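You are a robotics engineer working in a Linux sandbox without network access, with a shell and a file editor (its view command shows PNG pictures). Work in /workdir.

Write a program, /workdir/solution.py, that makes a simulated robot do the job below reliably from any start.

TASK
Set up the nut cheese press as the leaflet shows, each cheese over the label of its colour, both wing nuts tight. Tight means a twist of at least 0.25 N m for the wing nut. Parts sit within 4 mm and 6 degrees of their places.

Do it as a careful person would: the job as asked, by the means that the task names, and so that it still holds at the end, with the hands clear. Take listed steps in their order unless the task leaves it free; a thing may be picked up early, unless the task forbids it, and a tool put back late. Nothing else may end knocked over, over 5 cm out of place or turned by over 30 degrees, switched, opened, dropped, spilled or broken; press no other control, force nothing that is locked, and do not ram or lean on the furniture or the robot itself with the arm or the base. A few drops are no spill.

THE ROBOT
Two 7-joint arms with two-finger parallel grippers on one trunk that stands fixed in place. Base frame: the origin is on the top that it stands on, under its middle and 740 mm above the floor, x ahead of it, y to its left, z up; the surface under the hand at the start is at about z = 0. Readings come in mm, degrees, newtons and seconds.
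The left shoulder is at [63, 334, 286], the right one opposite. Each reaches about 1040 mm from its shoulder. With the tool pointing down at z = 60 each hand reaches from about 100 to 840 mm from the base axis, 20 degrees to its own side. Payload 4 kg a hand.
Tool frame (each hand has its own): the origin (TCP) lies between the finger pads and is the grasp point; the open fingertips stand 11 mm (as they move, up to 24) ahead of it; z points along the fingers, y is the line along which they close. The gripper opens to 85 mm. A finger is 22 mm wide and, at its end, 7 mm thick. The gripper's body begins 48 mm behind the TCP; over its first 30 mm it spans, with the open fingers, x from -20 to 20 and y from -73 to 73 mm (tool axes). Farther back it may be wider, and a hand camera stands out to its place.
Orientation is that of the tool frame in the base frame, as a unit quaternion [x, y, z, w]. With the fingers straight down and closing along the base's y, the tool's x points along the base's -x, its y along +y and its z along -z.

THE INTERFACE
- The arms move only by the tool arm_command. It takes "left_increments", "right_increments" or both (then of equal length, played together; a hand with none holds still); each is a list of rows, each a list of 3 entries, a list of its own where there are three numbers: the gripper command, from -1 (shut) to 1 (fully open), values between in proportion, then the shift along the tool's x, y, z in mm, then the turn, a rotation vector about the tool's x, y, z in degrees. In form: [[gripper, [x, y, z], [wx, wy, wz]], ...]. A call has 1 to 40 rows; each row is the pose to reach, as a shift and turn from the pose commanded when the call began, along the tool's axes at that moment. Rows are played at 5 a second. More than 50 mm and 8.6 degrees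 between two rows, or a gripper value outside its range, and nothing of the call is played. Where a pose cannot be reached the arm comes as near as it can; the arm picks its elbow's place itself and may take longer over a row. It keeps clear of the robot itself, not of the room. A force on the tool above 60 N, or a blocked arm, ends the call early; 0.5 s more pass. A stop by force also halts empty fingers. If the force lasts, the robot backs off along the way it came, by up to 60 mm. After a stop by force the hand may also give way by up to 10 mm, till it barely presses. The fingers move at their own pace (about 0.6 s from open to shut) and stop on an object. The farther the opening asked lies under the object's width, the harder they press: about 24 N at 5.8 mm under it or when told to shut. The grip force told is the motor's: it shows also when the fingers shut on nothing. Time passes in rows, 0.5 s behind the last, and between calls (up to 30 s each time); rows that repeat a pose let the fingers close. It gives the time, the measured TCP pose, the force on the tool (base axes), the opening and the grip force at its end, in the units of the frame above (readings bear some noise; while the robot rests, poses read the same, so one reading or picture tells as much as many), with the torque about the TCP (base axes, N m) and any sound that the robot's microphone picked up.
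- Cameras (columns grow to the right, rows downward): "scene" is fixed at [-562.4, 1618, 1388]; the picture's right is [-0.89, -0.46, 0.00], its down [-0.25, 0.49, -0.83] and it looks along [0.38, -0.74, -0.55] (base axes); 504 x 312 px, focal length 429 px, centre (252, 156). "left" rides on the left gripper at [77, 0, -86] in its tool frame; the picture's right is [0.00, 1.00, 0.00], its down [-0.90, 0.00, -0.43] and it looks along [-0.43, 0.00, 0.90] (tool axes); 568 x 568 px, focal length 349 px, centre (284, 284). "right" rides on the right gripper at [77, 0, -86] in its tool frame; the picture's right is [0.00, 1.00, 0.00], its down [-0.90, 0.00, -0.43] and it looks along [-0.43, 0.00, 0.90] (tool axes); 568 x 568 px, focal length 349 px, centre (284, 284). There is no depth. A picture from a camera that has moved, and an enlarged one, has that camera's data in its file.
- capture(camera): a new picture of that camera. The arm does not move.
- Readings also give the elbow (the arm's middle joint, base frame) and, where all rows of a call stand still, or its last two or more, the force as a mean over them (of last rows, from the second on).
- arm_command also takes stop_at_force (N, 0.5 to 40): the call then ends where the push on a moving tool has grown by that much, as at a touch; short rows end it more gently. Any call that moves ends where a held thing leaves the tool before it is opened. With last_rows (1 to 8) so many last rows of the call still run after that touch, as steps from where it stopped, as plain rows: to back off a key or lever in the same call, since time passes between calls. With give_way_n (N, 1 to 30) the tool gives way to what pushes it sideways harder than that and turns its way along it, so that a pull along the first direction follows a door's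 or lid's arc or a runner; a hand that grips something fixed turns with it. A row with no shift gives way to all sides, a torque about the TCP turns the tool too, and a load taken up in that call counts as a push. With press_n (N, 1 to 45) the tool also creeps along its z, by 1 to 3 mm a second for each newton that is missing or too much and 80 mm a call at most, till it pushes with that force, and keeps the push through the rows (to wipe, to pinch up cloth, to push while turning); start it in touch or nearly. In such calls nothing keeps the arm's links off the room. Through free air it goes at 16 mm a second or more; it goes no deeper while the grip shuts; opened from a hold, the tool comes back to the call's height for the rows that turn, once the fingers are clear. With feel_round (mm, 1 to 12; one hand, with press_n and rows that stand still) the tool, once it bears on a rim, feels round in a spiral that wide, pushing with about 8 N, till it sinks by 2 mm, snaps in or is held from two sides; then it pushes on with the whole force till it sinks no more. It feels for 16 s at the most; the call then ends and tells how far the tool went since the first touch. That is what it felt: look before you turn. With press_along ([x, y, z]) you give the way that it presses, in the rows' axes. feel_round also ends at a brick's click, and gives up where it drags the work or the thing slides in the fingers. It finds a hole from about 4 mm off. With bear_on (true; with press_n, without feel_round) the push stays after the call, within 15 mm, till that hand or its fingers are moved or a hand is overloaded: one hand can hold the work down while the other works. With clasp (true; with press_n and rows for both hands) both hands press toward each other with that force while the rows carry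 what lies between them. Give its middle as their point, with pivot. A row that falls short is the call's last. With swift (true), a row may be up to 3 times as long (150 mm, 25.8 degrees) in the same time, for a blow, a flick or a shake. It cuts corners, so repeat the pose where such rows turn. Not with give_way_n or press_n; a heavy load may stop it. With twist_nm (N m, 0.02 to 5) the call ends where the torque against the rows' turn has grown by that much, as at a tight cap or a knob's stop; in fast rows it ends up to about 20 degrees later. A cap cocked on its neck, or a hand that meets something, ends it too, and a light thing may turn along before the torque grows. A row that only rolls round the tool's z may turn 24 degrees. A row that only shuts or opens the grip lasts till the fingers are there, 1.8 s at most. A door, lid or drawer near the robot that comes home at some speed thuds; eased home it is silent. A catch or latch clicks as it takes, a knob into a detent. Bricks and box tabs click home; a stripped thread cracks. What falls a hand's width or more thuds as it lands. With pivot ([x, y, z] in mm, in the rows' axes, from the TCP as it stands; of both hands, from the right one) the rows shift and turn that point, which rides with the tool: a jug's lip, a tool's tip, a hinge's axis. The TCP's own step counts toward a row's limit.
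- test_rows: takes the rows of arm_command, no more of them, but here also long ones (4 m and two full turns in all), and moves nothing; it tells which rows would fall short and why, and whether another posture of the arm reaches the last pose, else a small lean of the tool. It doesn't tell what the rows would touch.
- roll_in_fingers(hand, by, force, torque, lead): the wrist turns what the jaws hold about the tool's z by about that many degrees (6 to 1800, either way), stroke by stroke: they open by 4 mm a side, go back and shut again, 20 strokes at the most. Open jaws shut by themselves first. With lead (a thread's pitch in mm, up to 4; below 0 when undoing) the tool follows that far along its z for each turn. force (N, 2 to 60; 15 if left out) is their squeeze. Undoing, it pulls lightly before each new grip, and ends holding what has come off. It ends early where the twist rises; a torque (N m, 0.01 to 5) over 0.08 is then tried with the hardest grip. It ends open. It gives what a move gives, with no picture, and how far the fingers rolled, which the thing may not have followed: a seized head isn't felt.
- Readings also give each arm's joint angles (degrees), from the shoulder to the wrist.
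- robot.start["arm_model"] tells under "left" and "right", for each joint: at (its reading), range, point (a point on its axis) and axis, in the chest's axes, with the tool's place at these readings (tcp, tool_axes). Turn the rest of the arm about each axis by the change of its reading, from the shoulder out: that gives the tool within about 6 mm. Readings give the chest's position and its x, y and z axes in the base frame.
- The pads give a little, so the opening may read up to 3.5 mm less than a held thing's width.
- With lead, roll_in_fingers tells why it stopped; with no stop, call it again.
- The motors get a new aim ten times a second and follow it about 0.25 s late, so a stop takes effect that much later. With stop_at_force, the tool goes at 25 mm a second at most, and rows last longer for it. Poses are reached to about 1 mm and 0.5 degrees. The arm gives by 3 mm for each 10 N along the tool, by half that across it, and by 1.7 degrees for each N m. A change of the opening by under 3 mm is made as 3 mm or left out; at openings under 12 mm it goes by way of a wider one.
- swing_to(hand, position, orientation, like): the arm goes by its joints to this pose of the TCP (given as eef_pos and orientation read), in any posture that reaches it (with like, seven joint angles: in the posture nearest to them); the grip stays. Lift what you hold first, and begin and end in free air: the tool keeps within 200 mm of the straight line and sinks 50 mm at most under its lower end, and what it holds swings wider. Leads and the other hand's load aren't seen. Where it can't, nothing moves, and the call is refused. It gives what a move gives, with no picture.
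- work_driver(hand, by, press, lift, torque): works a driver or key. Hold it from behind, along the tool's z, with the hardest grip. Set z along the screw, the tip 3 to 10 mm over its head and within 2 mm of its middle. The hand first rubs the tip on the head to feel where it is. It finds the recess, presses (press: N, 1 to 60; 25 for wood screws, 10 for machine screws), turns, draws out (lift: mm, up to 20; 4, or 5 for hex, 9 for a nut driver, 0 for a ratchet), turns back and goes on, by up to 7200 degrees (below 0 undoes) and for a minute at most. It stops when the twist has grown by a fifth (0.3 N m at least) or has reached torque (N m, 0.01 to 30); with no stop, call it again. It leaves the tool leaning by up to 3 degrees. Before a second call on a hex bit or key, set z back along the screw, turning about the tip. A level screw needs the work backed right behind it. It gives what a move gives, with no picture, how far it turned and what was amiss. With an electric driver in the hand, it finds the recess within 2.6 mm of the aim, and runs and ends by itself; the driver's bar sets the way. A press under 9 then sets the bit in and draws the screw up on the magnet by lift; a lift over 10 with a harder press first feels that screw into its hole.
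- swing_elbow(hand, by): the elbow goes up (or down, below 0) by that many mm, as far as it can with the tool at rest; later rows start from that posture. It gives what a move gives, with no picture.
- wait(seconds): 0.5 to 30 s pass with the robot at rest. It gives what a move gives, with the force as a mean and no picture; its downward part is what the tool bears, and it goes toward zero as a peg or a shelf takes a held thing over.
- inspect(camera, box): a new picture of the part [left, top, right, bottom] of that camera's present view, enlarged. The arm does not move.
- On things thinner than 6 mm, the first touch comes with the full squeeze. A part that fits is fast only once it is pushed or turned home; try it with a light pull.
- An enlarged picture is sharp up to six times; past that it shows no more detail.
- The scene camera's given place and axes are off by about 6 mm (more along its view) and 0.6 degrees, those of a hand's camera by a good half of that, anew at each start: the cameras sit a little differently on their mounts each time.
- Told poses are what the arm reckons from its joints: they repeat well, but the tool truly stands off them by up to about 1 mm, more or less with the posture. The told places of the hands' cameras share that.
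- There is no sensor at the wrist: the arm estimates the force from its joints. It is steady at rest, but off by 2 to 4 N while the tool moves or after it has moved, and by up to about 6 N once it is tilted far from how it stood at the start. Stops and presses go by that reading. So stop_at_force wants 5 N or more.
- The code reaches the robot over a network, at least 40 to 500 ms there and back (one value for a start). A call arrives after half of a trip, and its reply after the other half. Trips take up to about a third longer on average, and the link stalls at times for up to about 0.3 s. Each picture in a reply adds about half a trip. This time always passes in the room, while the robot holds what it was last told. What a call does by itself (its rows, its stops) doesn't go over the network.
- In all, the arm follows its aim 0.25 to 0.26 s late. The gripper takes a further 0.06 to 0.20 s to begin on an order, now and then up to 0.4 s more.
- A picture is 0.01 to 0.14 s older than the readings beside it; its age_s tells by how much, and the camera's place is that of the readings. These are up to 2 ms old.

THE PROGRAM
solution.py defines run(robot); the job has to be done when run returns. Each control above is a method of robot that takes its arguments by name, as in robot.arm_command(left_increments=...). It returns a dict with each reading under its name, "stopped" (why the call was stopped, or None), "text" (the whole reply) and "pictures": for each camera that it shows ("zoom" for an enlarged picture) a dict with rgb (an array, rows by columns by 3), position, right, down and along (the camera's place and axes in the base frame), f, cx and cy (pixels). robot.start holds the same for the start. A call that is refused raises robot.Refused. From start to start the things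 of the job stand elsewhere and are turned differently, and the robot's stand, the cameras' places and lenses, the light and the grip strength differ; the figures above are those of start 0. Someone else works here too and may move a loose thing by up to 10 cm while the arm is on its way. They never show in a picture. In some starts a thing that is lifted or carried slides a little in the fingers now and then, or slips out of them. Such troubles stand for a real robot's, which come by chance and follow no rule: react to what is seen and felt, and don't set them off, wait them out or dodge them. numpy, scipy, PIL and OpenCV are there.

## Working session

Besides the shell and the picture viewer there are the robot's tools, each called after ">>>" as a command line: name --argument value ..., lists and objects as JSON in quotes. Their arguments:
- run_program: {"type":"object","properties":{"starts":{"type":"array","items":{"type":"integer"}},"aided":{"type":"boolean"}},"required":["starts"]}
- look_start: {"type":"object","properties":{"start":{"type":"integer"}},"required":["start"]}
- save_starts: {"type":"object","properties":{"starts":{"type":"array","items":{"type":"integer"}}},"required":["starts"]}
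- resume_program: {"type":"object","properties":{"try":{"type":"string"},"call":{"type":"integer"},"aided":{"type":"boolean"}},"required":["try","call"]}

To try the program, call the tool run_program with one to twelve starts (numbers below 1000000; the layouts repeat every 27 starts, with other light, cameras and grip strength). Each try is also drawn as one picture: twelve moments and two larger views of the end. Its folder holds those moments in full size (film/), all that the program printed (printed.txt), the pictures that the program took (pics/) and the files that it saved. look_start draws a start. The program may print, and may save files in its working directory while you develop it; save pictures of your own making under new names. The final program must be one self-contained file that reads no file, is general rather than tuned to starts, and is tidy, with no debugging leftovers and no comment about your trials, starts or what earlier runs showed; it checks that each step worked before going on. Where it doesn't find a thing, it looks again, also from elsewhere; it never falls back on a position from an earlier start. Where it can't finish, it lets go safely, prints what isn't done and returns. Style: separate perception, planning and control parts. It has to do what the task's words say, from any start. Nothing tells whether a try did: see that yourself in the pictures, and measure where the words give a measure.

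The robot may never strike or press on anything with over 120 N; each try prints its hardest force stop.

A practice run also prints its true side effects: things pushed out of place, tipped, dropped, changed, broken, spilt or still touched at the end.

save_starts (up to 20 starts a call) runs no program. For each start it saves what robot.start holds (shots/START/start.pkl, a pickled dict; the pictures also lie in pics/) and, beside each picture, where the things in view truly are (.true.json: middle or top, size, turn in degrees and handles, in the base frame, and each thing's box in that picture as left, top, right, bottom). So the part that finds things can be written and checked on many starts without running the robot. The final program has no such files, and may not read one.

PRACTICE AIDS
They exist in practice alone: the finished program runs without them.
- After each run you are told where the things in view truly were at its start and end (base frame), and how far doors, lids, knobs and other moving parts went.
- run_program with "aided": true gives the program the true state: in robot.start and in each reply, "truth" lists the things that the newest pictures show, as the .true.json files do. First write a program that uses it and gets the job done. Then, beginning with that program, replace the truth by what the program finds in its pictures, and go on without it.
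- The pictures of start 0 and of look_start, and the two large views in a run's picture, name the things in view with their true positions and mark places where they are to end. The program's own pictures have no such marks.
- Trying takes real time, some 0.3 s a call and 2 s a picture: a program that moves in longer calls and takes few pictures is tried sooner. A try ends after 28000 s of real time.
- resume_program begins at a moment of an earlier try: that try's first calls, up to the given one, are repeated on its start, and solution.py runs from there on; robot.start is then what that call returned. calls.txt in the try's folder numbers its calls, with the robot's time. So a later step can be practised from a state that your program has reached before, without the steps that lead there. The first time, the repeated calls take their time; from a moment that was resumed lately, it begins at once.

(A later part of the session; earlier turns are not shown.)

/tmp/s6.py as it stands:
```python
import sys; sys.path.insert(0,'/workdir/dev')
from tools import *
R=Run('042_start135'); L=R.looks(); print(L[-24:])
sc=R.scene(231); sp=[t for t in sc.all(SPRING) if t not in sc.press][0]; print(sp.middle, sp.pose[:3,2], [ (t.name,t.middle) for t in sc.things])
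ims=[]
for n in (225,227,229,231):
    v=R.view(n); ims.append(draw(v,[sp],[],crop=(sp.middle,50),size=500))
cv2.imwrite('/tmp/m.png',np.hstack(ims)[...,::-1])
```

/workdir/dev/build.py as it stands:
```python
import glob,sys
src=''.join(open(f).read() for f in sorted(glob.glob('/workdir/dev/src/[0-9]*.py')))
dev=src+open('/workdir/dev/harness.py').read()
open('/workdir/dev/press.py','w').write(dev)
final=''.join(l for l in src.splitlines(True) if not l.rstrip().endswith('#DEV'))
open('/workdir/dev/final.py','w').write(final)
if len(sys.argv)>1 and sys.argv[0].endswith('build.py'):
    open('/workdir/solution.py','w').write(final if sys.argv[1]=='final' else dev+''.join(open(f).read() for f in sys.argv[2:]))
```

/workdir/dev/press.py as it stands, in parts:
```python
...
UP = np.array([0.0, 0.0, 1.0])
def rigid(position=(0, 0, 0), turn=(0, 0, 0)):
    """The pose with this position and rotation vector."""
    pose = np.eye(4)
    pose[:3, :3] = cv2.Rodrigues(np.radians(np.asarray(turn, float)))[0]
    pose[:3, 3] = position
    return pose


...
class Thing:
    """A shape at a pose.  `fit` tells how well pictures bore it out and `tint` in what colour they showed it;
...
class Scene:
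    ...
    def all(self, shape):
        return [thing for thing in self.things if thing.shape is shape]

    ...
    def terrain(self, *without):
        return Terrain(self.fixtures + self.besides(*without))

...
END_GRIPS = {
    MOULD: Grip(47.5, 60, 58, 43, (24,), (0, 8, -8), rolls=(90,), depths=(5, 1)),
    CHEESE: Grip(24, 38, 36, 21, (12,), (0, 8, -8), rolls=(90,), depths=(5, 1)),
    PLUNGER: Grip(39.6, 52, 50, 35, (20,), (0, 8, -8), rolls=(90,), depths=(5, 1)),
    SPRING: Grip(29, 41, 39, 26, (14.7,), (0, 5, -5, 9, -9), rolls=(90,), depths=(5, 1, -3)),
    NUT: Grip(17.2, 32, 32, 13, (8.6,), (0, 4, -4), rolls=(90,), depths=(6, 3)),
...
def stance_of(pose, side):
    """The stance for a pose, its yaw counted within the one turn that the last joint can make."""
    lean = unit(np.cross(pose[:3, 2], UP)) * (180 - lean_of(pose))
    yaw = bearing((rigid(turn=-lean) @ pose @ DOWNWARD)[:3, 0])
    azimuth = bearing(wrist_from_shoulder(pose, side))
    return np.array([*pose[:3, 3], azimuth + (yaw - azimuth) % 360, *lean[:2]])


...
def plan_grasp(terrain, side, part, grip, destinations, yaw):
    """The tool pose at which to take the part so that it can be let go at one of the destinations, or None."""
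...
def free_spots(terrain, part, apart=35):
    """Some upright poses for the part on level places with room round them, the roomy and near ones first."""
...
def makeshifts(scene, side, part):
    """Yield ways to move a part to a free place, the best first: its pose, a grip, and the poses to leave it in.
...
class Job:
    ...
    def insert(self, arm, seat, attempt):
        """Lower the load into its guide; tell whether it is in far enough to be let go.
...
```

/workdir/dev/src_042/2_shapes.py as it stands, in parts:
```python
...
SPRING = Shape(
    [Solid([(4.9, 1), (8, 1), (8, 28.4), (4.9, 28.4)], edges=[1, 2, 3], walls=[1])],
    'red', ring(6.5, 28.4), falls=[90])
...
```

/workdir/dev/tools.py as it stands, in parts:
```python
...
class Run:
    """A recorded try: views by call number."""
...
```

View /tmp/m.png

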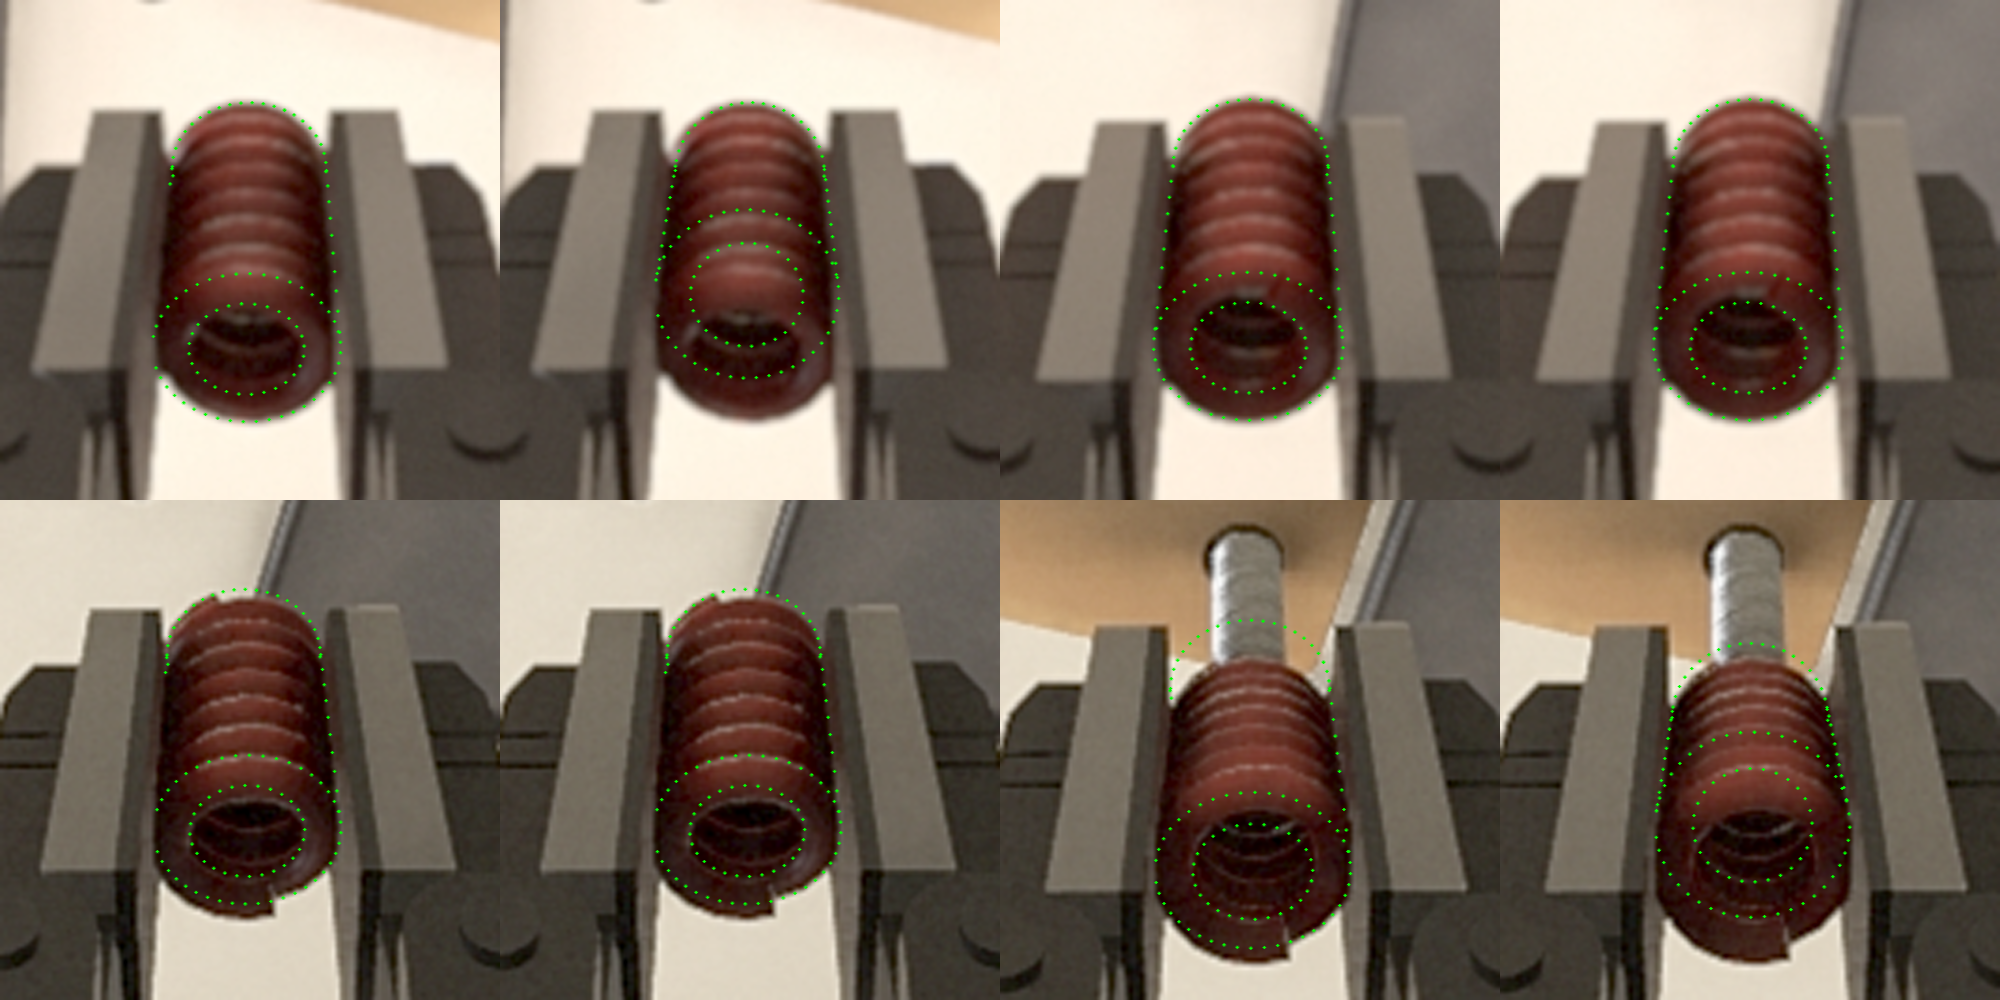

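```bash
cd /workdir; sed -i 's/scene(231)/scene(235)/; s/(225,227,229,231)/(225,227,230,232)/' /tmp/s6.py; python /tmp/s6.py
```

```text
[203, 205, 210, 212, 216, 219, 221, 223, 225, 227, 230, 232, 235, 237, 240, 242, 245, 247, 250, 252, 255, 257, 260, 262]
[519.21 112.48   8.  ] [-0.01 -1.   -0.  ] [('drip pan', array([382.89, -22.5 ,  27.55])), ('slab', array([382.89, -22.5 ,  77.75])), ('drain plate', array([382.89, -22.5 ,  30.3 ])), ('drain plate', array([374.69, -87.48,  30.3 ])), ('drain plate', array([391.09,  42.49,  30.3 ])), ('mould', array([391.09,  42.49,  55.05])), ('mould', array([382.89, -22.5 ,  55.05])), ('mould', array([374.69, -87.48,  55.05])), ('bar', array([382.89, -22.5 , 109.15])), ('plunger', array([374.69, -87.48,  81.1 ])), ('plunger', array([391.09,  42.49,  81.1 ])), ('plunger', array([382.89, -22.5 ,  81.1 ])), ('cheese', array([374.69, -87.48,  49.3 ])), ('cheese', array([391.09,  42.49,  49.3 ])), ('cheese', array([382.89, -22.5 ,  49.3 ])), ('spring', array([519.21, 112.48,   8.  ])), ('spring', array([ 368.37, -137.59,  131.2 ])), ('wing nut', array([ 417.9 , -411.68,   14.37])), ('wing nut', array([ 417.99, -337.69,   14.37]))]
```

View /tmp/m.png

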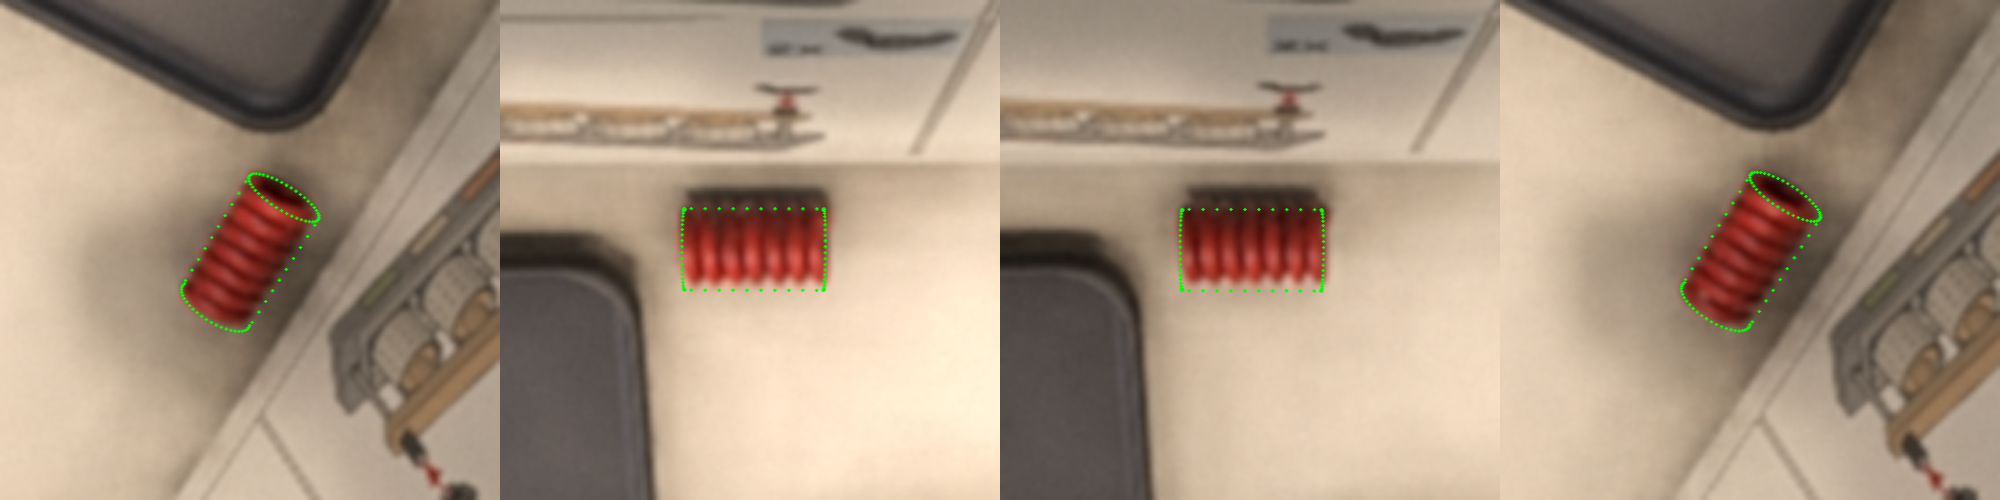

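```bash
cd /workdir; sed -n 157,166p dev/src/2_shapes.py; grep -n "def hand_shape" -B8 -A28 dev/src/2_shapes.py; cat > /tmp/s7.py <<'E'
import sys,os; os.environ['OMP_NUM_THREADS']='1'; os.environ['OPENBLAS_NUM_THREADS']='1'; sys.path.insert(0,'/workdir/dev')
from tools import *
import time
R=Run('042_start135'); sc=R.scene(235); sp=[t for t in sc.all(SPRING) if t not in sc.press][0]
def job(c):
    x,y,yaw=c; sp.pose=rigid((x,y,0),yaw*UP)@SPRING.rests[1]; t=time.time()
    for side in ('right',):
        for k,(pose,grip,spots) in enumerate(makeshifts(sc,side,sp)):
            tool=plan_grasp(sc.terrain(sp),side,Thing('s',SPRING,pose),grip,spots,180)
            if tool is not None: return c,k,round(time.time()-t,1)
    return c,None,round(time.time()-t,1)
if __name__=='__main__':
    from multiprocessing import Pool
    C=[(519,112,90),(519,100,90),(519,106,90)]+[(x,20,yaw) for x in (495,507,515,522,527) for yaw in (0,30,60,90,120,150)]
    with Pool(2) as p:
        for r in p.imap(job,C): print(r,flush=True)
E
time python /tmp/s7.py
```

```text
TRAY = Shape(
    [Solid([(0, 0), (12, 0), (12, 13), (5, 13), (5, TRAY_FLOOR), (0, TRAY_FLOOR)], edges=[2], core=(137, 127.5))],
    'grey', grid(spread(120, 40), spread(120, 40), [TRAY_FLOOR]), symmetry=180)
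RAILS = Shape([block((84, 136), (y - 4, y + 4), (TRAY_FLOOR, 16)) for y in (-60, 60)])    # on the bar's tray
SLAB = Shape(
    [Solid([(0, 0), (10, 0), (10, 23.2), (4, 23.2), (4, 19), (0, 19)], edges=[1, 2], core=(120, 42)),
     line(0.5, 22, core=(104.5, 39.5)), line(0.5, 19.1, core=(102.5, 37.5))]
    + [Solid([(0, 19), (7, 19), (7, 26.5), (4, 26.5), (4, 154), (3, ROD_TOP), (0, ROD_TOP)],
             edges=[2, 5], walls=[3], at=(x, 0, 0)) for x in RODS],
    'grey', grid(spread(90, 30), spread(30, 30), [19]), symmetry=180)
198-
199-
200-def fingertip(opening):
201-    """How far the fingertips stand ahead of the TCP: they swing forward as they close."""
202-    return np.sqrt(57.15 ** 2 - (opening / 2 - 5) ** 2) - 32.1
203-
204-
205-@functools.lru_cache(maxsize=None)
206:def hand_shape(opening):
207-    """The gripper with its wrist and camera, in the tool frame."""
208-    half, tip = opening / 2, fingertip(opening)
209-    solids = [block((-20, 20), (-42, 42), (-90, -55), rounding=5),
210-              Solid([(0, -260), (46, -260), (46, -140), (38, -135), (38, -78), (0, -78)]),
211-              block((30, 62), (-13, 13), (-135, -105)), block((62, 100), (-14, 14), (-120, -80)),
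212-              block((-58, -32), (-20, 20), (-125, -85)), block((40, 85), (-45, 45), (-175, -140))]
213-    for side in (-1, 1):
214-        def limb(width, inner, outer, back, front):
215-            return block((-width / 2, width / 2), (side * inner, side * outer), (back, front))
216-
217-        def link(width, thickness, a, b):
218-            (y, z), (dy, dz) = np.add(a, b) / 2, np.subtract(b, a)
219-            length = np.hypot(dy, dz) / 2 + thickness / 3
220-            return block((-width / 2, width / 2), (side * y - thickness / 2, side * y + thickness / 2),
221-                         (z - length, z + length), turn=(-side * bearing((dz, dy)), 0, 0))
222-
223-        solids += [limb(22, half, half + 7.5, tip - 38, tip), limb(15, half + 6, half + 13, tip - 40, tip - 7),
224-                   limb(27, half + 3, half + 30, tip - 56, tip - 39),
225-                   link(39, 13, (13, -77), (half + 8, tip - 45)),
226-                   link(27, 13, (half + 25, tip - 51), (55 + half / 6, 2 * tip - 109))]
227-    return Shape(solids)
228-
229-
((519, 112, 90), None, 12.2)
((519, 100, 90), 2, 13.4)
((519, 106, 90), 2, 11.1)
((495, 20, 0), 0, 1.3)
((495, 20, 30), 0, 1.2)
((495, 20, 60), 2, 13.9)
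((495, 20, 90), 2, 13.2)
((495, 20, 120), 2, 13.0)
((495, 20, 150), 0, 0.9)
((507, 20, 0), 0, 0.7)
((507, 20, 30), 0, 1.0)
((507, 20, 60), 2, 12.9)
((507, 20, 90), 2, 12.5)
((507, 20, 120), 2, 12.1)
((507, 20, 150), 1, 0.9)
((515, 20, 0), 3, 13.3)
((515, 20, 30), 3, 13.8)
((515, 20, 60), 2, 12.9)
((515, 20, 90), 2, 14.1)
((515, 20, 120), 2, 13.7)
((515, 20, 150), 3, 13.6)
((522, 20, 0), 3, 13.3)
((522, 20, 30), None, 13.5)
((522, 20, 60), None, 13.8)
((522, 20, 90), 2, 14.5)
((522, 20, 120), None, 14.6)
((522, 20, 150), None, 14.5)
((527, 20, 0), 3, 14.0)
((527, 20, 30), None, 13.8)
((527, 20, 60), None, 14.5)
((527, 20, 90), None, 13.6)
((527, 20, 120), None, 13.5)
((527, 20, 150), None, 14.3)
real	3m10.844s
user	6m6.534s
sys	0m0.413s
```

```bash
cd /workdir; cat > /tmp/s8.py <<'E'
import sys; sys.path.insert(0,'/tmp')
from s7 import *
spots=free_spots(sc.terrain(),sp,70); lies=[spot@rigid(turn=yaw*UP)@SPRING.rests[1] for spot in spots for yaw in range(0,360,30)]
for side in ('right','left'):
  for ap in (41,37,35):
    g=END_GRIPS[SPRING]._replace(approach=ap)
    out=[]
    for c in [(519.2,112.5,90),(520,114,90),(519,116,90),(527,20,90),(524,20,90),(522,20,60)]:
        sp.pose=rigid((*c[:2],0),c[2]*UP)@SPRING.rests[1]
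        tool=plan_grasp(sc.terrain(sp),side,sp,g,lies,180); out.append(None if tool is None else stance_of(tool,side).round().tolist())
    print(side,ap,out)
E
time python /tmp/s8.py
```

```text
right 41 [None, None, None, None, None, None]
right 37 [None, None, None, None, None, None]
right 35 [None, None, None, None, None, None]
left 41 [None, None, None, None, None, None]
left 37 [None, None, None, None, None, None]
left 35 [None, None, None, None, None, None]
real	0m7.193s
user	0m6.934s
sys	0m0.184s
```

```bash
cd /workdir; cp -r dev/src dev/src_043; python dev/build.py dev; awk 'length>120' dev/final.py; python -m py_compile dev/final.py && python /tmp/t11.py 3 | tail -5
```

```text
#0    r t=709.7 n=25 [ 344.8 -137.1  166.3  124.1    0.    -0. ] e [-0. -0.  0.] [-0. -0. -0.] w 17.60 10 F [0 0 0] Tz 0 sw -0 q7 60 twist_nm
#0    r t=710.6 n=2 [ 344.8 -137.1  166.3  124.1    0.    -0. ] e [-0. -0.  0.] [-0. -0. -0.] w 52.00 10 F [0 0 0] Tz 0 sw -0 q7 60 
#0    r t=711.3 n=1 [ 344.8 -137.1  166.3  124.1    0.    -0. ] e [-0. -0.  0.] [-0. -0. -0.] w 17.60 10 F [0 0 0] Tz 0 sw -0 q7 60 
#0    r t=714.0 n=11 [ 344.8 -137.1  166.3  109.1    0.    -0. ] e [-0. -0.  0.] [-0. -0. -0.] w 17.60 10 F [0 0 0] Tz 0 sw -0 q7 60 twist_nm
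#0    r t=715.3 n=4 [ 344.8 -137.1  221.3  109.1    0.    -0. ] e [-0. -0.  0.] [-0. -0. -0.] w 52.00 10 F [0 0 0] Tz 0 sw -0 q7 60 
```

>>> run_program --starts '[147,148,149,150,151,152,153,154,155,156,157,158]'

```text
start 147: the program ran to its end; ended at 829 s after 367 calls; force stops 0; side effects: none; picture: runs/043_start147/film.png
truly, at the start (base frame, mm): press slab middle [361.0, -12.0, 78.0], turned -88.0 degrees; drip pan middle [450.0, 302.0, 13.0], turned -89.0 degrees; drain plate middle [358.0, 385.0, 11.0], turned -89.0 degrees; cheese mould middle [271.0, 383.0, 28.0], turned -89.0 degrees; paprika nut cheese middle [270.0, -320.0, 16.0], turned -90.0 degrees; press plunger middle [348.0, -235.0, 24.0], turned -90.0 degrees; drain plate middle [360.0, 300.0, 11.0], turned -89.0 degrees; cheese mould middle [273.0, 298.0, 28.0], turned -89.0 degrees; plain nut cheese middle [270.0, -405.0, 16.0], turned -90.0 degrees; press plunger middle [348.0, -320.0, 24.0], turned -90.0 degrees; drain plate middle [362.0, 215.0, 11.0], turned -89.0 degrees; cheese mould middle [275.0, 213.0, 28.0], turned -89.0 degrees; herb nut cheese middle [270.0, -235.0, 16.0], turned -90.0 degrees; press plunger middle [348.0, -405.0, 24.0], turned -90.0 degrees; press bar middle [480.0, -320.0, 24.0], turned -90.0 degrees; press spring middle [456.0, 47.0, 15.0], turned 155.0 degrees
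truly, at the end (base frame, mm): press slab middle [361.0, -12.0, 78.0], turned -88.0 degrees; drip pan middle [361.0, -13.0, 28.0], turned -88.0 degrees; drain plate middle [359.0, 53.0, 30.0], turned -87.0 degrees; cheese mould middle [359.0, 53.0, 55.0], turned -102.0 degrees; press plunger middle [364.0, -78.0, 81.0], turned -86.0 degrees; drain plate middle [361.0, -13.0, 30.0], turned -102.0 degrees; cheese mould middle [362.0, -12.0, 55.0], turned -73.0 degrees; press plunger middle [362.0, -12.0, 81.0], turned -87.0 degrees; drain plate middle [363.0, -78.0, 30.0], turned -102.0 degrees; cheese mould middle [364.0, -78.0, 55.0], turned -72.0 degrees; press plunger middle [360.0, 54.0, 81.0], turned -87.0 degrees; press bar middle [361.0, -12.0, 109.0], turned -88.0 degrees; press spring middle [358.0, 104.0, 131.0], turned -160.0 degrees; wing nut middle [364.0, -128.0, 158.0], turned 117.0 degrees; wing nut middle [357.0, 104.0, 157.0], turned 19.0 degrees; cheese tray middle [370.0, -320.0, 8.0], turned -90.0 degrees
The press is set up, with both wing nuts tight.

start 148: the program ran to its end; ended at 866 s after 390 calls; force stops 0; side effects: none; picture: runs/043_start148/film.png
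truly, at the start (base frame, mm): press slab middle [356.0, -16.0, 78.0], turned -88.0 degrees; drip pan middle [442.0, 285.0, 13.0], turned -92.0 degrees; drain plate middle [355.0, 374.0, 11.0], turned -92.0 degrees; cheese mould middle [268.0, 377.0, 28.0], turned -92.0 degrees; paprika nut cheese middle [270.0, -320.0, 16.0], turned -90.0 degrees; press plunger middle [348.0, -235.0, 24.0], turned -90.0 degrees; cheese mould middle [265.0, 292.0, 28.0], turned -92.0 degrees; plain nut cheese middle [270.0, -405.0, 16.0], turned -90.0 degrees; press plunger middle [348.0, -320.0, 24.0], turned -90.0 degrees; drain plate middle [348.0, 204.0, 11.0], turned -92.0 degrees; cheese mould middle [261.0, 207.0, 28.0], turned -92.0 degrees; herb nut cheese middle [270.0, -235.0, 16.0], turned -90.0 degrees; press plunger middle [348.0, -405.0, 24.0], turned -90.0 degrees; press bar middle [466.0, -357.0, 24.0], turned 88.0 degrees; press spring middle [418.0, -215.0, 19.0], turned -90.0 degrees; press spring middle [418.0, -270.0, 19.0], turned -90.0 degrees
truly, at the end (base frame, mm): press slab middle [356.0, -16.0, 78.0], turned -88.0 degrees; drip pan middle [356.0, -17.0, 28.0], turned -88.0 degrees; drain plate middle [354.0, 48.0, 30.0], turned -91.0 degrees; cheese mould middle [354.0, 49.0, 55.0], turned -121.0 degrees; drain plate middle [356.0, -17.0, 30.0], turned -105.0 degrees; cheese mould middle [356.0, -17.0, 55.0], turned -60.0 degrees; drain plate middle [358.0, -83.0, 30.0], turned 165.0 degrees; cheese mould middle [358.0, -83.0, 55.0], turned -91.0 degrees; press bar middle [356.0, -16.0, 109.0], turned 92.0 degrees; cheese tray middle [370.0, -320.0, 8.0], turned -90.0 degrees; mould tray middle [357.0, 289.0, 7.0], turned -92.0 degrees; kitchen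 roll middle [660.0, 370.0, 115.0], turned -120.0 degrees; lid middle [665.0, -490.0, 126.0], turned -105.0 degrees; stoneware jar middle [665.0, -490.0, 61.0], turned -105.0 degrees; napkin middle [386.0, -644.0, 19.0], its own corners [[339.0, -664.0, 1.0], [288.0, -597.0, 1.0], [383.0, -563.0, 1.0], [474.0, -733.0, 1.0]], 26% lying open; lid middle [665.0, -630.0, 143.0], turned -112.0 degrees
truly, parts that move: brown mailer front wall turns from 90 (shut) to 0 (open) degrees: 0 at the start, 0 to 0 on the way, 0 at the end
Trying again: the fingers missed the cheese
The press is set up, with both wing nuts tight.

start 149: the program ran to its end; ended at 865 s after 380 calls; force stops 0; side effects: none; picture: runs/043_start149/film.png
truly, at the start (base frame, mm): press slab middle [345.0, -20.0, 78.0], turned -90.0 degrees; drip pan middle [453.0, 300.0, 13.0], turned -89.0 degrees; drain plate middle [361.0, 383.0, 11.0], turned -89.0 degrees; cheese mould middle [274.0, 381.0, 28.0], turned -89.0 degrees; paprika nut cheese middle [270.0, -320.0, 16.0], turned -90.0 degrees; press plunger middle [348.0, -235.0, 24.0], turned -90.0 degrees; drain plate middle [363.0, 298.0, 11.0], turned -89.0 degrees; cheese mould middle [276.0, 296.0, 28.0], turned -89.0 degrees; plain nut cheese middle [270.0, -405.0, 16.0], turned -90.0 degrees; press plunger middle [348.0, -320.0, 24.0], turned -90.0 degrees; drain plate middle [364.0, 213.0, 11.0], turned -89.0 degrees; cheese mould middle [277.0, 211.0, 28.0], turned -89.0 degrees; herb nut cheese middle [270.0, -235.0, 16.0], turned -90.0 degrees; press plunger middle [348.0, -405.0, 24.0], turned -90.0 degrees; press bar middle [480.0, -320.0, 24.0], turned -90.0 degrees; press spring middle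 [461.0, -43.0, 15.0], turned 132.0 degrees
truly, at the end (base frame, mm): press slab middle [343.0, -20.0, 78.0], turned -90.0 degrees; drip pan middle [342.0, -20.0, 28.0], turned -90.0 degrees; drain plate middle [343.0, 46.0, 30.0], turned -74.0 degrees; cheese mould middle [343.0, 45.0, 55.0], turned -104.0 degrees; press plunger middle [344.0, -85.0, 81.0], turned -91.0 degrees; drain plate middle [343.0, -19.0, 30.0], turned -103.0 degrees; cheese mould middle [342.0, -19.0, 55.0], turned -74.0 degrees; press plunger middle [343.0, -19.0, 81.0], turned -85.0 degrees; drain plate middle [343.0, -85.0, 30.0], turned -89.0 degrees; cheese mould middle [343.0, -84.0, 55.0], turned -89.0 degrees; press plunger middle [343.0, 45.0, 81.0], turned -90.0 degrees; press bar middle [343.0, -19.0, 109.0], turned -90.0 degrees; press spring middle [343.0, -135.0, 132.0], turned -152.0 degrees; press spring middle [343.0, 96.0, 131.0], turned -82.0 degrees; wing nut middle [343.0, -136.0, 158.0], turned -56.0 degrees; wing nut middle [343.0, 96.0, 157.0], turned -35.0 degrees
Trying again: the plunger is not where it was
The press is set up, with both wing nuts tight.

start 150: the program ran to its end; ended at 809 s after 380 calls; force stops 0; side effects: none; picture: runs/043_start150/film.png
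truly, at the start (base frame, mm): press slab middle [345.0, -20.0, 78.0], turned -90.0 degrees; drip pan middle [455.0, 280.0, 13.0], turned -90.0 degrees; drain plate middle [365.0, 365.0, 11.0], turned -90.0 degrees; cheese mould middle [278.0, 365.0, 28.0], turned -90.0 degrees; paprika nut cheese middle [270.0, -320.0, 16.0], turned -90.0 degrees; press plunger middle [348.0, -235.0, 24.0], turned -90.0 degrees; drain plate middle [365.0, 280.0, 11.0], turned -90.0 degrees; cheese mould middle [278.0, 280.0, 28.0], turned -90.0 degrees; plain nut cheese middle [270.0, -405.0, 16.0], turned -90.0 degrees; press plunger middle [348.0, -320.0, 24.0], turned -90.0 degrees; drain plate middle [365.0, 195.0, 11.0], turned -90.0 degrees; cheese mould middle [278.0, 195.0, 28.0], turned -90.0 degrees; herb nut cheese middle [270.0, -235.0, 16.0], turned -90.0 degrees; press plunger middle [348.0, -405.0, 24.0], turned -90.0 degrees; press bar middle [480.0, -320.0, 24.0], turned -90.0 degrees; press spring middle [433.0, -93.0, 15.0], turned 101.0 degrees
truly, at the end (base frame, mm): press slab middle [343.0, -20.0, 78.0], turned -90.0 degrees; drip pan middle [343.0, -21.0, 28.0], turned -90.0 degrees; drain plate middle [343.0, 44.0, 30.0], turned -176.0 degrees; cheese mould middle [343.0, 45.0, 55.0], turned -105.0 degrees; press plunger middle [342.0, -86.0, 81.0], turned -88.0 degrees; drain plate middle [343.0, -21.0, 30.0], turned -105.0 degrees; cheese mould middle [343.0, -20.0, 55.0], turned -91.0 degrees; press plunger middle [342.0, -20.0, 81.0], turned -89.0 degrees; drain plate middle [343.0, -86.0, 30.0], turned -166.0 degrees; cheese mould middle [343.0, -86.0, 55.0], turned -90.0 degrees; press plunger middle [342.0, 46.0, 81.0], turned -88.0 degrees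; press bar middle [343.0, -20.0, 109.0], turned -90.0 degrees; wing nut middle [342.0, -136.0, 158.0], turned 122.0 degrees; wing nut middle [344.0, 96.0, 157.0], turned -34.0 degrees; cheese tray middle [370.0, -320.0, 8.0], turned -90.0 degrees; mould tray middle [370.0, 280.0, 7.0], turned -90.0 degrees
Trying again: the fingers missed the drain plate
The press is set up, with both wing nuts tight.

start 151: the program ran to its end; ended at 895 s after 375 calls; force stops 0; side effects: none; picture: runs/043_start151/film.png
truly, at the start (base frame, mm): press slab middle [375.0, -20.0, 78.0], turned -90.0 degrees; drip pan middle [450.0, 322.0, 13.0], turned -89.0 degrees; drain plate middle [359.0, 406.0, 11.0], turned -89.0 degrees; cheese mould middle [272.0, 404.0, 28.0], turned -89.0 degrees; paprika nut cheese middle [270.0, -320.0, 16.0], turned -90.0 degrees; press plunger middle [348.0, -235.0, 24.0], turned -90.0 degrees; drain plate middle [360.0, 321.0, 11.0], turned -89.0 degrees; cheese mould middle [273.0, 319.0, 28.0], turned -89.0 degrees; plain nut cheese middle [270.0, -405.0, 16.0], turned -90.0 degrees; press plunger middle [348.0, -320.0, 24.0], turned -90.0 degrees; drain plate middle [361.0, 236.0, 11.0], turned -89.0 degrees; cheese mould middle [274.0, 234.0, 28.0], turned -89.0 degrees; herb nut cheese middle [270.0, -235.0, 16.0], turned -90.0 degrees; press plunger middle [348.0, -405.0, 24.0], turned -90.0 degrees; press bar middle [481.0, -287.0, 24.0], turned -96.0 degrees; press spring middle [490.0, 93.0, 15.0], turned -150.0 degrees
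truly, at the end (base frame, mm): press slab middle [373.0, -20.0, 78.0], turned -89.0 degrees; drip pan middle [374.0, -20.0, 28.0], turned -89.0 degrees; drain plate middle [373.0, 45.0, 30.0], turned -118.0 degrees; cheese mould middle [372.0, 44.0, 55.0], turned -178.0 degrees; drain plate middle [373.0, -21.0, 30.0], turned -73.0 degrees; cheese mould middle [373.0, -20.0, 55.0], turned -73.0 degrees; drain plate middle [375.0, -86.0, 30.0], turned 167.0 degrees; cheese mould middle [375.0, -86.0, 55.0], turned -13.0 degrees; press plunger middle [372.0, 44.0, 81.0], turned -91.0 degrees; press bar middle [373.0, -20.0, 109.0], turned -89.0 degrees; press spring middle [372.0, 95.0, 131.0], turned -104.0 degrees; cheese tray middle [370.0, -320.0, 8.0], turned -90.0 degrees; mould tray middle [365.0, 321.0, 7.0], turned -89.0 degrees; kitchen roll middle [660.0, 370.0, 115.0], turned -120.0 degrees; lid middle [665.0, -490.0, 126.0], turned -105.0 degrees; stoneware jar middle [665.0, -490.0, 61.0], turned -105.0 degrees
Trying again: the cheese is not where it was
The press is set up, with both wing nuts tight.

start 152: the program ran to its end; ended at 827 s after 366 calls; force stops 0; side effects: none; picture: runs/043_start152/film.png
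truly, at the start (base frame, mm): press slab middle [345.0, -20.0, 78.0], turned -90.0 degrees; drip pan middle [443.0, 289.0, 13.0], turned -88.0 degrees; drain plate middle [350.0, 370.0, 11.0], turned -88.0 degrees; cheese mould middle [263.0, 367.0, 28.0], turned -88.0 degrees; paprika nut cheese middle [267.0, -326.0, 16.0], turned -90.0 degrees; press plunger middle [345.0, -241.0, 24.0], turned -90.0 degrees; drain plate middle [353.0, 285.0, 11.0], turned -88.0 degrees; cheese mould middle [266.0, 282.0, 28.0], turned -88.0 degrees; plain nut cheese middle [266.0, -411.0, 16.0], turned -90.0 degrees; press plunger middle [345.0, -326.0, 24.0], turned -90.0 degrees; drain plate middle [356.0, 201.0, 11.0], turned -88.0 degrees; cheese mould middle [270.0, 197.0, 28.0], turned -88.0 degrees; herb nut cheese middle [267.0, -241.0, 16.0], turned -90.0 degrees; press plunger middle [344.0, -411.0, 24.0], turned -90.0 degrees; press bar middle [477.0, -327.0, 24.0], turned -90.0 degrees; press spring middle [456.0, -31.0, 15.0], turned 44.0 degrees
truly, at the end (base frame, mm): press slab middle [344.0, -20.0, 78.0], turned -90.0 degrees; drip pan middle [344.0, -21.0, 28.0], turned -90.0 degrees; drain plate middle [344.0, 44.0, 30.0], turned -177.0 degrees; cheese mould middle [344.0, 44.0, 55.0], turned -117.0 degrees; press plunger middle [346.0, -86.0, 81.0], turned -88.0 degrees; drain plate middle [344.0, -21.0, 30.0], turned -87.0 degrees; cheese mould middle [345.0, -20.0, 55.0], turned -57.0 degrees; press plunger middle [346.0, -20.0, 81.0], turned -88.0 degrees; drain plate middle [345.0, -87.0, 30.0], turned -87.0 degrees; cheese mould middle [345.0, -86.0, 55.0], turned -12.0 degrees; press plunger middle [344.0, 45.0, 81.0], turned -88.0 degrees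; press bar middle [344.0, -20.0, 109.0], turned -90.0 degrees; wing nut middle [345.0, -136.0, 158.0], turned 119.0 degrees; wing nut middle [343.0, 96.0, 157.0], turned -53.0 degrees; cheese tray middle [367.0, -327.0, 8.0], turned -90.0 degrees; mould tray middle [358.0, 286.0, 7.0], turned -88.0 degrees
The press is set up, with both wing nuts tight.

start 153: the program ran to its end; ended at 796 s after 375 calls; force stops 0; side effects: none; picture: runs/043_start153/film.png
truly, at the start (base frame, mm): press slab middle [351.0, -15.0, 78.0], turned -92.0 degrees; drip pan middle [446.0, 305.0, 13.0], turned -87.0 degrees; drain plate middle [351.0, 384.0, 11.0], turned -87.0 degrees; cheese mould middle [265.0, 379.0, 28.0], turned -87.0 degrees; paprika nut cheese middle [270.0, -320.0, 16.0], turned -90.0 degrees; press plunger middle [348.0, -235.0, 24.0], turned -90.0 degrees; drain plate middle [357.0, 300.0, 11.0], turned -87.0 degrees; cheese mould middle [270.0, 294.0, 28.0], turned -87.0 degrees; plain nut cheese middle [270.0, -405.0, 16.0], turned -90.0 degrees; press plunger middle [348.0, -320.0, 24.0], turned -90.0 degrees; drain plate middle [362.0, 215.0, 11.0], turned -87.0 degrees; cheese mould middle [275.0, 210.0, 28.0], turned -87.0 degrees; herb nut cheese middle [270.0, -235.0, 16.0], turned -90.0 degrees; press plunger middle [348.0, -405.0, 24.0], turned -90.0 degrees; press bar middle [478.0, -253.0, 24.0], turned 88.0 degrees; press spring middle [443.0, -80.0, 15.0], turned 174.0 degrees
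truly, at the end (base frame, mm): press slab middle [350.0, -15.0, 78.0], turned -91.0 degrees; drip pan middle [351.0, -16.0, 28.0], turned -91.0 degrees; drain plate middle [352.0, 49.0, 30.0], turned -88.0 degrees; cheese mould middle [351.0, 50.0, 55.0], turned -118.0 degrees; press plunger middle [349.0, -81.0, 81.0], turned -90.0 degrees; drain plate middle [351.0, -16.0, 30.0], turned -73.0 degrees; cheese mould middle [351.0, -15.0, 55.0], turned -58.0 degrees; press plunger middle [350.0, -14.0, 81.0], turned -90.0 degrees; drain plate middle [350.0, -81.0, 30.0], turned -72.0 degrees; cheese mould middle [349.0, -81.0, 55.0], turned 2.0 degrees; press plunger middle [351.0, 49.0, 81.0], turned -89.0 degrees; press bar middle [350.0, -15.0, 109.0], turned 88.0 degrees; wing nut middle [347.0, -131.0, 158.0], turned 121.0 degrees; wing nut middle [353.0, 101.0, 157.0], turned -35.0 degrees; cheese tray middle [370.0, -320.0, 8.0], turned -90.0 degrees; mould tray middle [362.0, 300.0, 7.0], turned -87.0 degrees
Trying again: the fingers missed the drain plate
The press is set up, with both wing nuts tight.

start 154: the program ran to its end; ended at 827 s after 388 calls; force stops 0; side effects: none; picture: runs/043_start154/film.png
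truly, at the start (base frame, mm): press slab middle [380.0, -14.0, 78.0], turned -87.0 degrees; drip pan middle [438.0, 323.0, 13.0], turned -88.0 degrees; drain plate middle [345.0, 405.0, 11.0], turned -88.0 degrees; cheese mould middle [258.0, 402.0, 28.0], turned -88.0 degrees; paprika nut cheese middle [270.0, -320.0, 16.0], turned -90.0 degrees; press plunger middle [348.0, -235.0, 24.0], turned -90.0 degrees; drain plate middle [348.0, 320.0, 11.0], turned -88.0 degrees; cheese mould middle [261.0, 317.0, 28.0], turned -88.0 degrees; plain nut cheese middle [270.0, -405.0, 16.0], turned -90.0 degrees; press plunger middle [348.0, -320.0, 24.0], turned -90.0 degrees; drain plate middle [350.0, 235.0, 11.0], turned -88.0 degrees; cheese mould middle [263.0, 232.0, 28.0], turned -88.0 degrees; herb nut cheese middle [270.0, -235.0, 16.0], turned -90.0 degrees; press plunger middle [348.0, -405.0, 24.0], turned -90.0 degrees; press bar middle [489.0, -468.0, 20.0], turned 74.0 degrees; press spring middle [503.0, -77.0, 15.0], turned 9.0 degrees
truly, at the end (base frame, mm): press slab middle [378.0, -14.0, 78.0], turned -87.0 degrees; drip pan middle [377.0, -15.0, 28.0], turned -87.0 degrees; drain plate middle [374.0, 51.0, 30.0], turned -85.0 degrees; cheese mould middle [373.0, 51.0, 55.0], turned -115.0 degrees; press plunger middle [381.0, -79.0, 81.0], turned -87.0 degrees; drain plate middle [378.0, -14.0, 30.0], turned -94.0 degrees; cheese mould middle [377.0, -14.0, 55.0], turned -51.0 degrees; press plunger middle [376.0, -14.0, 81.0], turned -80.0 degrees; drain plate middle [381.0, -80.0, 30.0], turned -100.0 degrees; cheese mould middle [382.0, -79.0, 55.0], turned -70.0 degrees; press plunger middle [373.0, 51.0, 81.0], turned -87.0 degrees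; press bar middle [378.0, -14.0, 109.0], turned 93.0 degrees; press spring middle [384.0, -130.0, 132.0], turned 27.0 degrees; wing nut middle [384.0, -130.0, 158.0], turned -61.0 degrees; cheese tray middle [370.0, -320.0, 8.0], turned -90.0 degrees; mould tray middle [353.0, 320.0, 7.0], turned -88.0 degrees
Trying again: stopped in row 5 (right hand): the held thing left the tool; the commanded pose is now the measured one
The press is set up, with both wing nuts tight.

start 155: the program ran to its end; ended at 938 s after 399 calls; force stops 0; side effects: none; picture: runs/043_start155/film.png
truly, at the start (base frame, mm): press slab middle [357.0, -9.0, 78.0], turned -88.0 degrees; drip pan middle [432.0, 296.0, 13.0], turned -88.0 degrees; drain plate middle [339.0, 378.0, 11.0], turned -88.0 degrees; cheese mould middle [252.0, 374.0, 28.0], turned -88.0 degrees; paprika nut cheese middle [270.0, -320.0, 16.0], turned -90.0 degrees; press plunger middle [348.0, -235.0, 24.0], turned -90.0 degrees; drain plate middle [342.0, 293.0, 11.0], turned -88.0 degrees; cheese mould middle [255.0, 289.0, 28.0], turned -88.0 degrees; plain nut cheese middle [270.0, -405.0, 16.0], turned -90.0 degrees; press plunger middle [348.0, -320.0, 24.0], turned -90.0 degrees; drain plate middle [345.0, 208.0, 11.0], turned -88.0 degrees; cheese mould middle [258.0, 205.0, 28.0], turned -88.0 degrees; herb nut cheese middle [270.0, -235.0, 16.0], turned -90.0 degrees; press plunger middle [348.0, -405.0, 24.0], turned -90.0 degrees; press bar middle [541.0, -369.0, 8.0], turned 88.0 degrees; press spring middle [500.0, 2.0, 15.0], turned 113.0 degrees
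truly, at the end (base frame, mm): press slab middle [357.0, -9.0, 78.0], turned -88.0 degrees; drip pan middle [357.0, -10.0, 28.0], turned -88.0 degrees; drain plate middle [355.0, 56.0, 30.0], turned -100.0 degrees; cheese mould middle [354.0, 57.0, 55.0], turned -145.0 degrees; press plunger middle [361.0, -74.0, 81.0], turned -86.0 degrees; drain plate middle [357.0, -10.0, 30.0], turned -85.0 degrees; cheese mould middle [358.0, -9.0, 55.0], turned -101.0 degrees; press plunger middle [358.0, -9.0, 81.0], turned -86.0 degrees; cheese mould middle [360.0, -74.0, 55.0], turned -11.0 degrees; press plunger middle [354.0, 57.0, 80.0], turned -86.0 degrees; press bar middle [357.0, -8.0, 109.0], turned 92.0 degrees; press spring middle [353.0, 107.0, 131.0], turned 175.0 degrees; wing nut middle [361.0, -125.0, 158.0], turned 123.0 degrees; wing nut middle [352.0, 107.0, 157.0], turned -66.0 degrees; cheese tray middle [370.0, -320.0, 8.0], turned -90.0 degrees; mould tray middle [347.0, 293.0, 7.0], turned -88.0 degrees
Trying again: the drain plate is not where it was
The press is set up, with both wing nuts tight.

start 156: the program ran to its end; ended at 812 s after 370 calls; force stops 0; side effects: none; picture: runs/043_start156/film.png
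truly, at the start (base frame, mm): press slab middle [392.0, -21.0, 78.0], turned -79.0 degrees; drip pan middle [449.0, 287.0, 13.0], turned -88.0 degrees; drain plate middle [357.0, 369.0, 11.0], turned -88.0 degrees; cheese mould middle [270.0, 367.0, 28.0], turned -88.0 degrees; paprika nut cheese middle [270.0, -320.0, 16.0], turned -90.0 degrees; press plunger middle [348.0, -235.0, 24.0], turned -90.0 degrees; drain plate middle [359.0, 284.0, 11.0], turned -88.0 degrees; cheese mould middle [272.0, 282.0, 28.0], turned -88.0 degrees; plain nut cheese middle [270.0, -405.0, 16.0], turned -90.0 degrees; press plunger middle [348.0, -320.0, 24.0], turned -90.0 degrees; drain plate middle [361.0, 199.0, 11.0], turned -88.0 degrees; cheese mould middle [275.0, 197.0, 28.0], turned -88.0 degrees; herb nut cheese middle [270.0, -235.0, 16.0], turned -90.0 degrees; press plunger middle [348.0, -405.0, 24.0], turned -90.0 degrees; press bar middle [480.0, -320.0, 24.0], turned -90.0 degrees; press spring middle [505.0, -65.0, 15.0], turned 79.0 degrees
truly, at the end (base frame, mm): press slab middle [391.0, -21.0, 78.0], turned -78.0 degrees; drip pan middle [391.0, -21.0, 28.0], turned -78.0 degrees; drain plate middle [378.0, 43.0, 30.0], turned -76.0 degrees; cheese mould middle [377.0, 43.0, 55.0], turned -91.0 degrees; press plunger middle [406.0, -86.0, 81.0], turned -106.0 degrees; drain plate middle [391.0, -21.0, 30.0], turned -91.0 degrees; cheese mould middle [390.0, -21.0, 55.0], turned -62.0 degrees; press plunger middle [391.0, -21.0, 81.0], turned -93.0 degrees; drain plate middle [405.0, -85.0, 30.0], turned -91.0 degrees; cheese mould middle [405.0, -85.0, 55.0], turned -78.0 degrees; press plunger middle [378.0, 43.0, 81.0], turned -93.0 degrees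; press bar middle [391.0, -20.0, 109.0], turned -78.0 degrees; wing nut middle [415.0, -134.0, 158.0], turned -61.0 degrees; wing nut middle [367.0, 93.0, 157.0], turned -36.0 degrees; cheese tray middle [370.0, -320.0, 8.0], turned -90.0 degrees; mould tray middle [364.0, 284.0, 7.0], turned -88.0 degrees
The press is set up, with both wing nuts tight.

start 157: the program ran to its end; ended at 881 s after 377 calls; force stops 0; side effects: none; picture: runs/043_start157/film.png
truly, at the start (base frame, mm): press slab middle [370.0, -16.0, 78.0], turned -94.0 degrees; drip pan middle [451.0, 296.0, 13.0], turned -90.0 degrees; drain plate middle [361.0, 380.0, 11.0], turned -90.0 degrees; cheese mould middle [274.0, 380.0, 28.0], turned -90.0 degrees; paprika nut cheese middle [270.0, -320.0, 16.0], turned -90.0 degrees; press plunger middle [348.0, -235.0, 24.0], turned -90.0 degrees; drain plate middle [361.0, 295.0, 11.0], turned -90.0 degrees; cheese mould middle [274.0, 295.0, 28.0], turned -90.0 degrees; plain nut cheese middle [270.0, -405.0, 16.0], turned -90.0 degrees; press plunger middle [348.0, -320.0, 24.0], turned -90.0 degrees; drain plate middle [362.0, 210.0, 11.0], turned -90.0 degrees; cheese mould middle [275.0, 210.0, 28.0], turned -90.0 degrees; herb nut cheese middle [270.0, -235.0, 16.0], turned -90.0 degrees; press plunger middle [348.0, -405.0, 24.0], turned -90.0 degrees; press bar middle [493.0, -363.0, 24.0], turned 95.0 degrees; press spring middle [466.0, 37.0, 15.0], turned 103.0 degrees
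truly, at the end (base frame, mm): press slab middle [370.0, -16.0, 78.0], turned -94.0 degrees; drip pan middle [369.0, -16.0, 28.0], turned -93.0 degrees; drain plate middle [374.0, 50.0, 30.0], turned -168.0 degrees; cheese mould middle [375.0, 50.0, 55.0], turned -108.0 degrees; press plunger middle [366.0, -82.0, 81.0], turned -92.0 degrees; drain plate middle [370.0, -16.0, 30.0], turned -93.0 degrees; cheese mould middle [369.0, -17.0, 55.0], turned -79.0 degrees; press plunger middle [370.0, -17.0, 81.0], turned -92.0 degrees; drain plate middle [366.0, -82.0, 30.0], turned -93.0 degrees; cheese mould middle [366.0, -81.0, 55.0], turned -3.0 degrees; press plunger middle [374.0, 51.0, 81.0], turned -92.0 degrees; press bar middle [370.0, -16.0, 109.0], turned 87.0 degrees; press spring middle [377.0, 100.0, 131.0], turned 78.0 degrees; press spring middle [363.0, -131.0, 132.0], turned -94.0 degrees; wing nut middle [362.0, -131.0, 158.0], turned 122.0 degrees; wing nut middle [377.0, 100.0, 157.0], turned -51.0 degrees
The press is set up, with both wing nuts tight.

start 158: the program ran to its end; ended at 815 s after 379 calls; force stops 0; side effects: none; picture: runs/043_start158/film.png
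truly, at the start (base frame, mm): press slab middle [381.0, -14.0, 78.0], turned -95.0 degrees; drip pan middle [455.0, 280.0, 13.0], turned -90.0 degrees; drain plate middle [365.0, 365.0, 11.0], turned -90.0 degrees; cheese mould middle [278.0, 365.0, 28.0], turned -90.0 degrees; paprika nut cheese middle [266.0, -320.0, 16.0], turned -91.0 degrees; press plunger middle [345.0, -236.0, 24.0], turned -91.0 degrees; drain plate middle [365.0, 280.0, 11.0], turned -90.0 degrees; cheese mould middle [278.0, 280.0, 28.0], turned -90.0 degrees; plain nut cheese middle [265.0, -405.0, 16.0], turned -91.0 degrees; press plunger middle [344.0, -321.0, 24.0], turned -91.0 degrees; drain plate middle [365.0, 195.0, 11.0], turned -90.0 degrees; cheese mould middle [278.0, 195.0, 28.0], turned -90.0 degrees; herb nut cheese middle [267.0, -235.0, 16.0], turned -91.0 degrees; press plunger middle [343.0, -406.0, 24.0], turned -91.0 degrees; press bar middle [476.0, -323.0, 24.0], turned -91.0 degrees; press spring middle [492.0, -114.0, 15.0], turned 120.0 degrees
truly, at the end (base frame, mm): press slab middle [381.0, -14.0, 78.0], turned -95.0 degrees; drip pan middle [381.0, -15.0, 28.0], turned -95.0 degrees; drain plate middle [387.0, 51.0, 30.0], turned -95.0 degrees; cheese mould middle [388.0, 51.0, 55.0], turned -119.0 degrees; press plunger middle [376.0, -80.0, 81.0], turned -94.0 degrees; drain plate middle [381.0, -15.0, 30.0], turned -80.0 degrees; cheese mould middle [382.0, -14.0, 55.0], turned -80.0 degrees; press plunger middle [382.0, -14.0, 81.0], turned -90.0 degrees; drain plate middle [376.0, -80.0, 30.0], turned 175.0 degrees; cheese mould middle [376.0, -80.0, 55.0], turned -94.0 degrees; press plunger middle [388.0, 50.0, 81.0], turned -94.0 degrees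; press bar middle [381.0, -14.0, 109.0], turned -95.0 degrees; wing nut middle [370.0, -130.0, 158.0], turned -62.0 degrees; wing nut middle [391.0, 101.0, 157.0], turned -25.0 degrees; cheese tray middle [366.0, -322.0, 8.0], turned -91.0 degrees; mould tray middle [370.0, 280.0, 7.0], turned -90.0 degrees
The press is set up, with both wing nuts tight.
```

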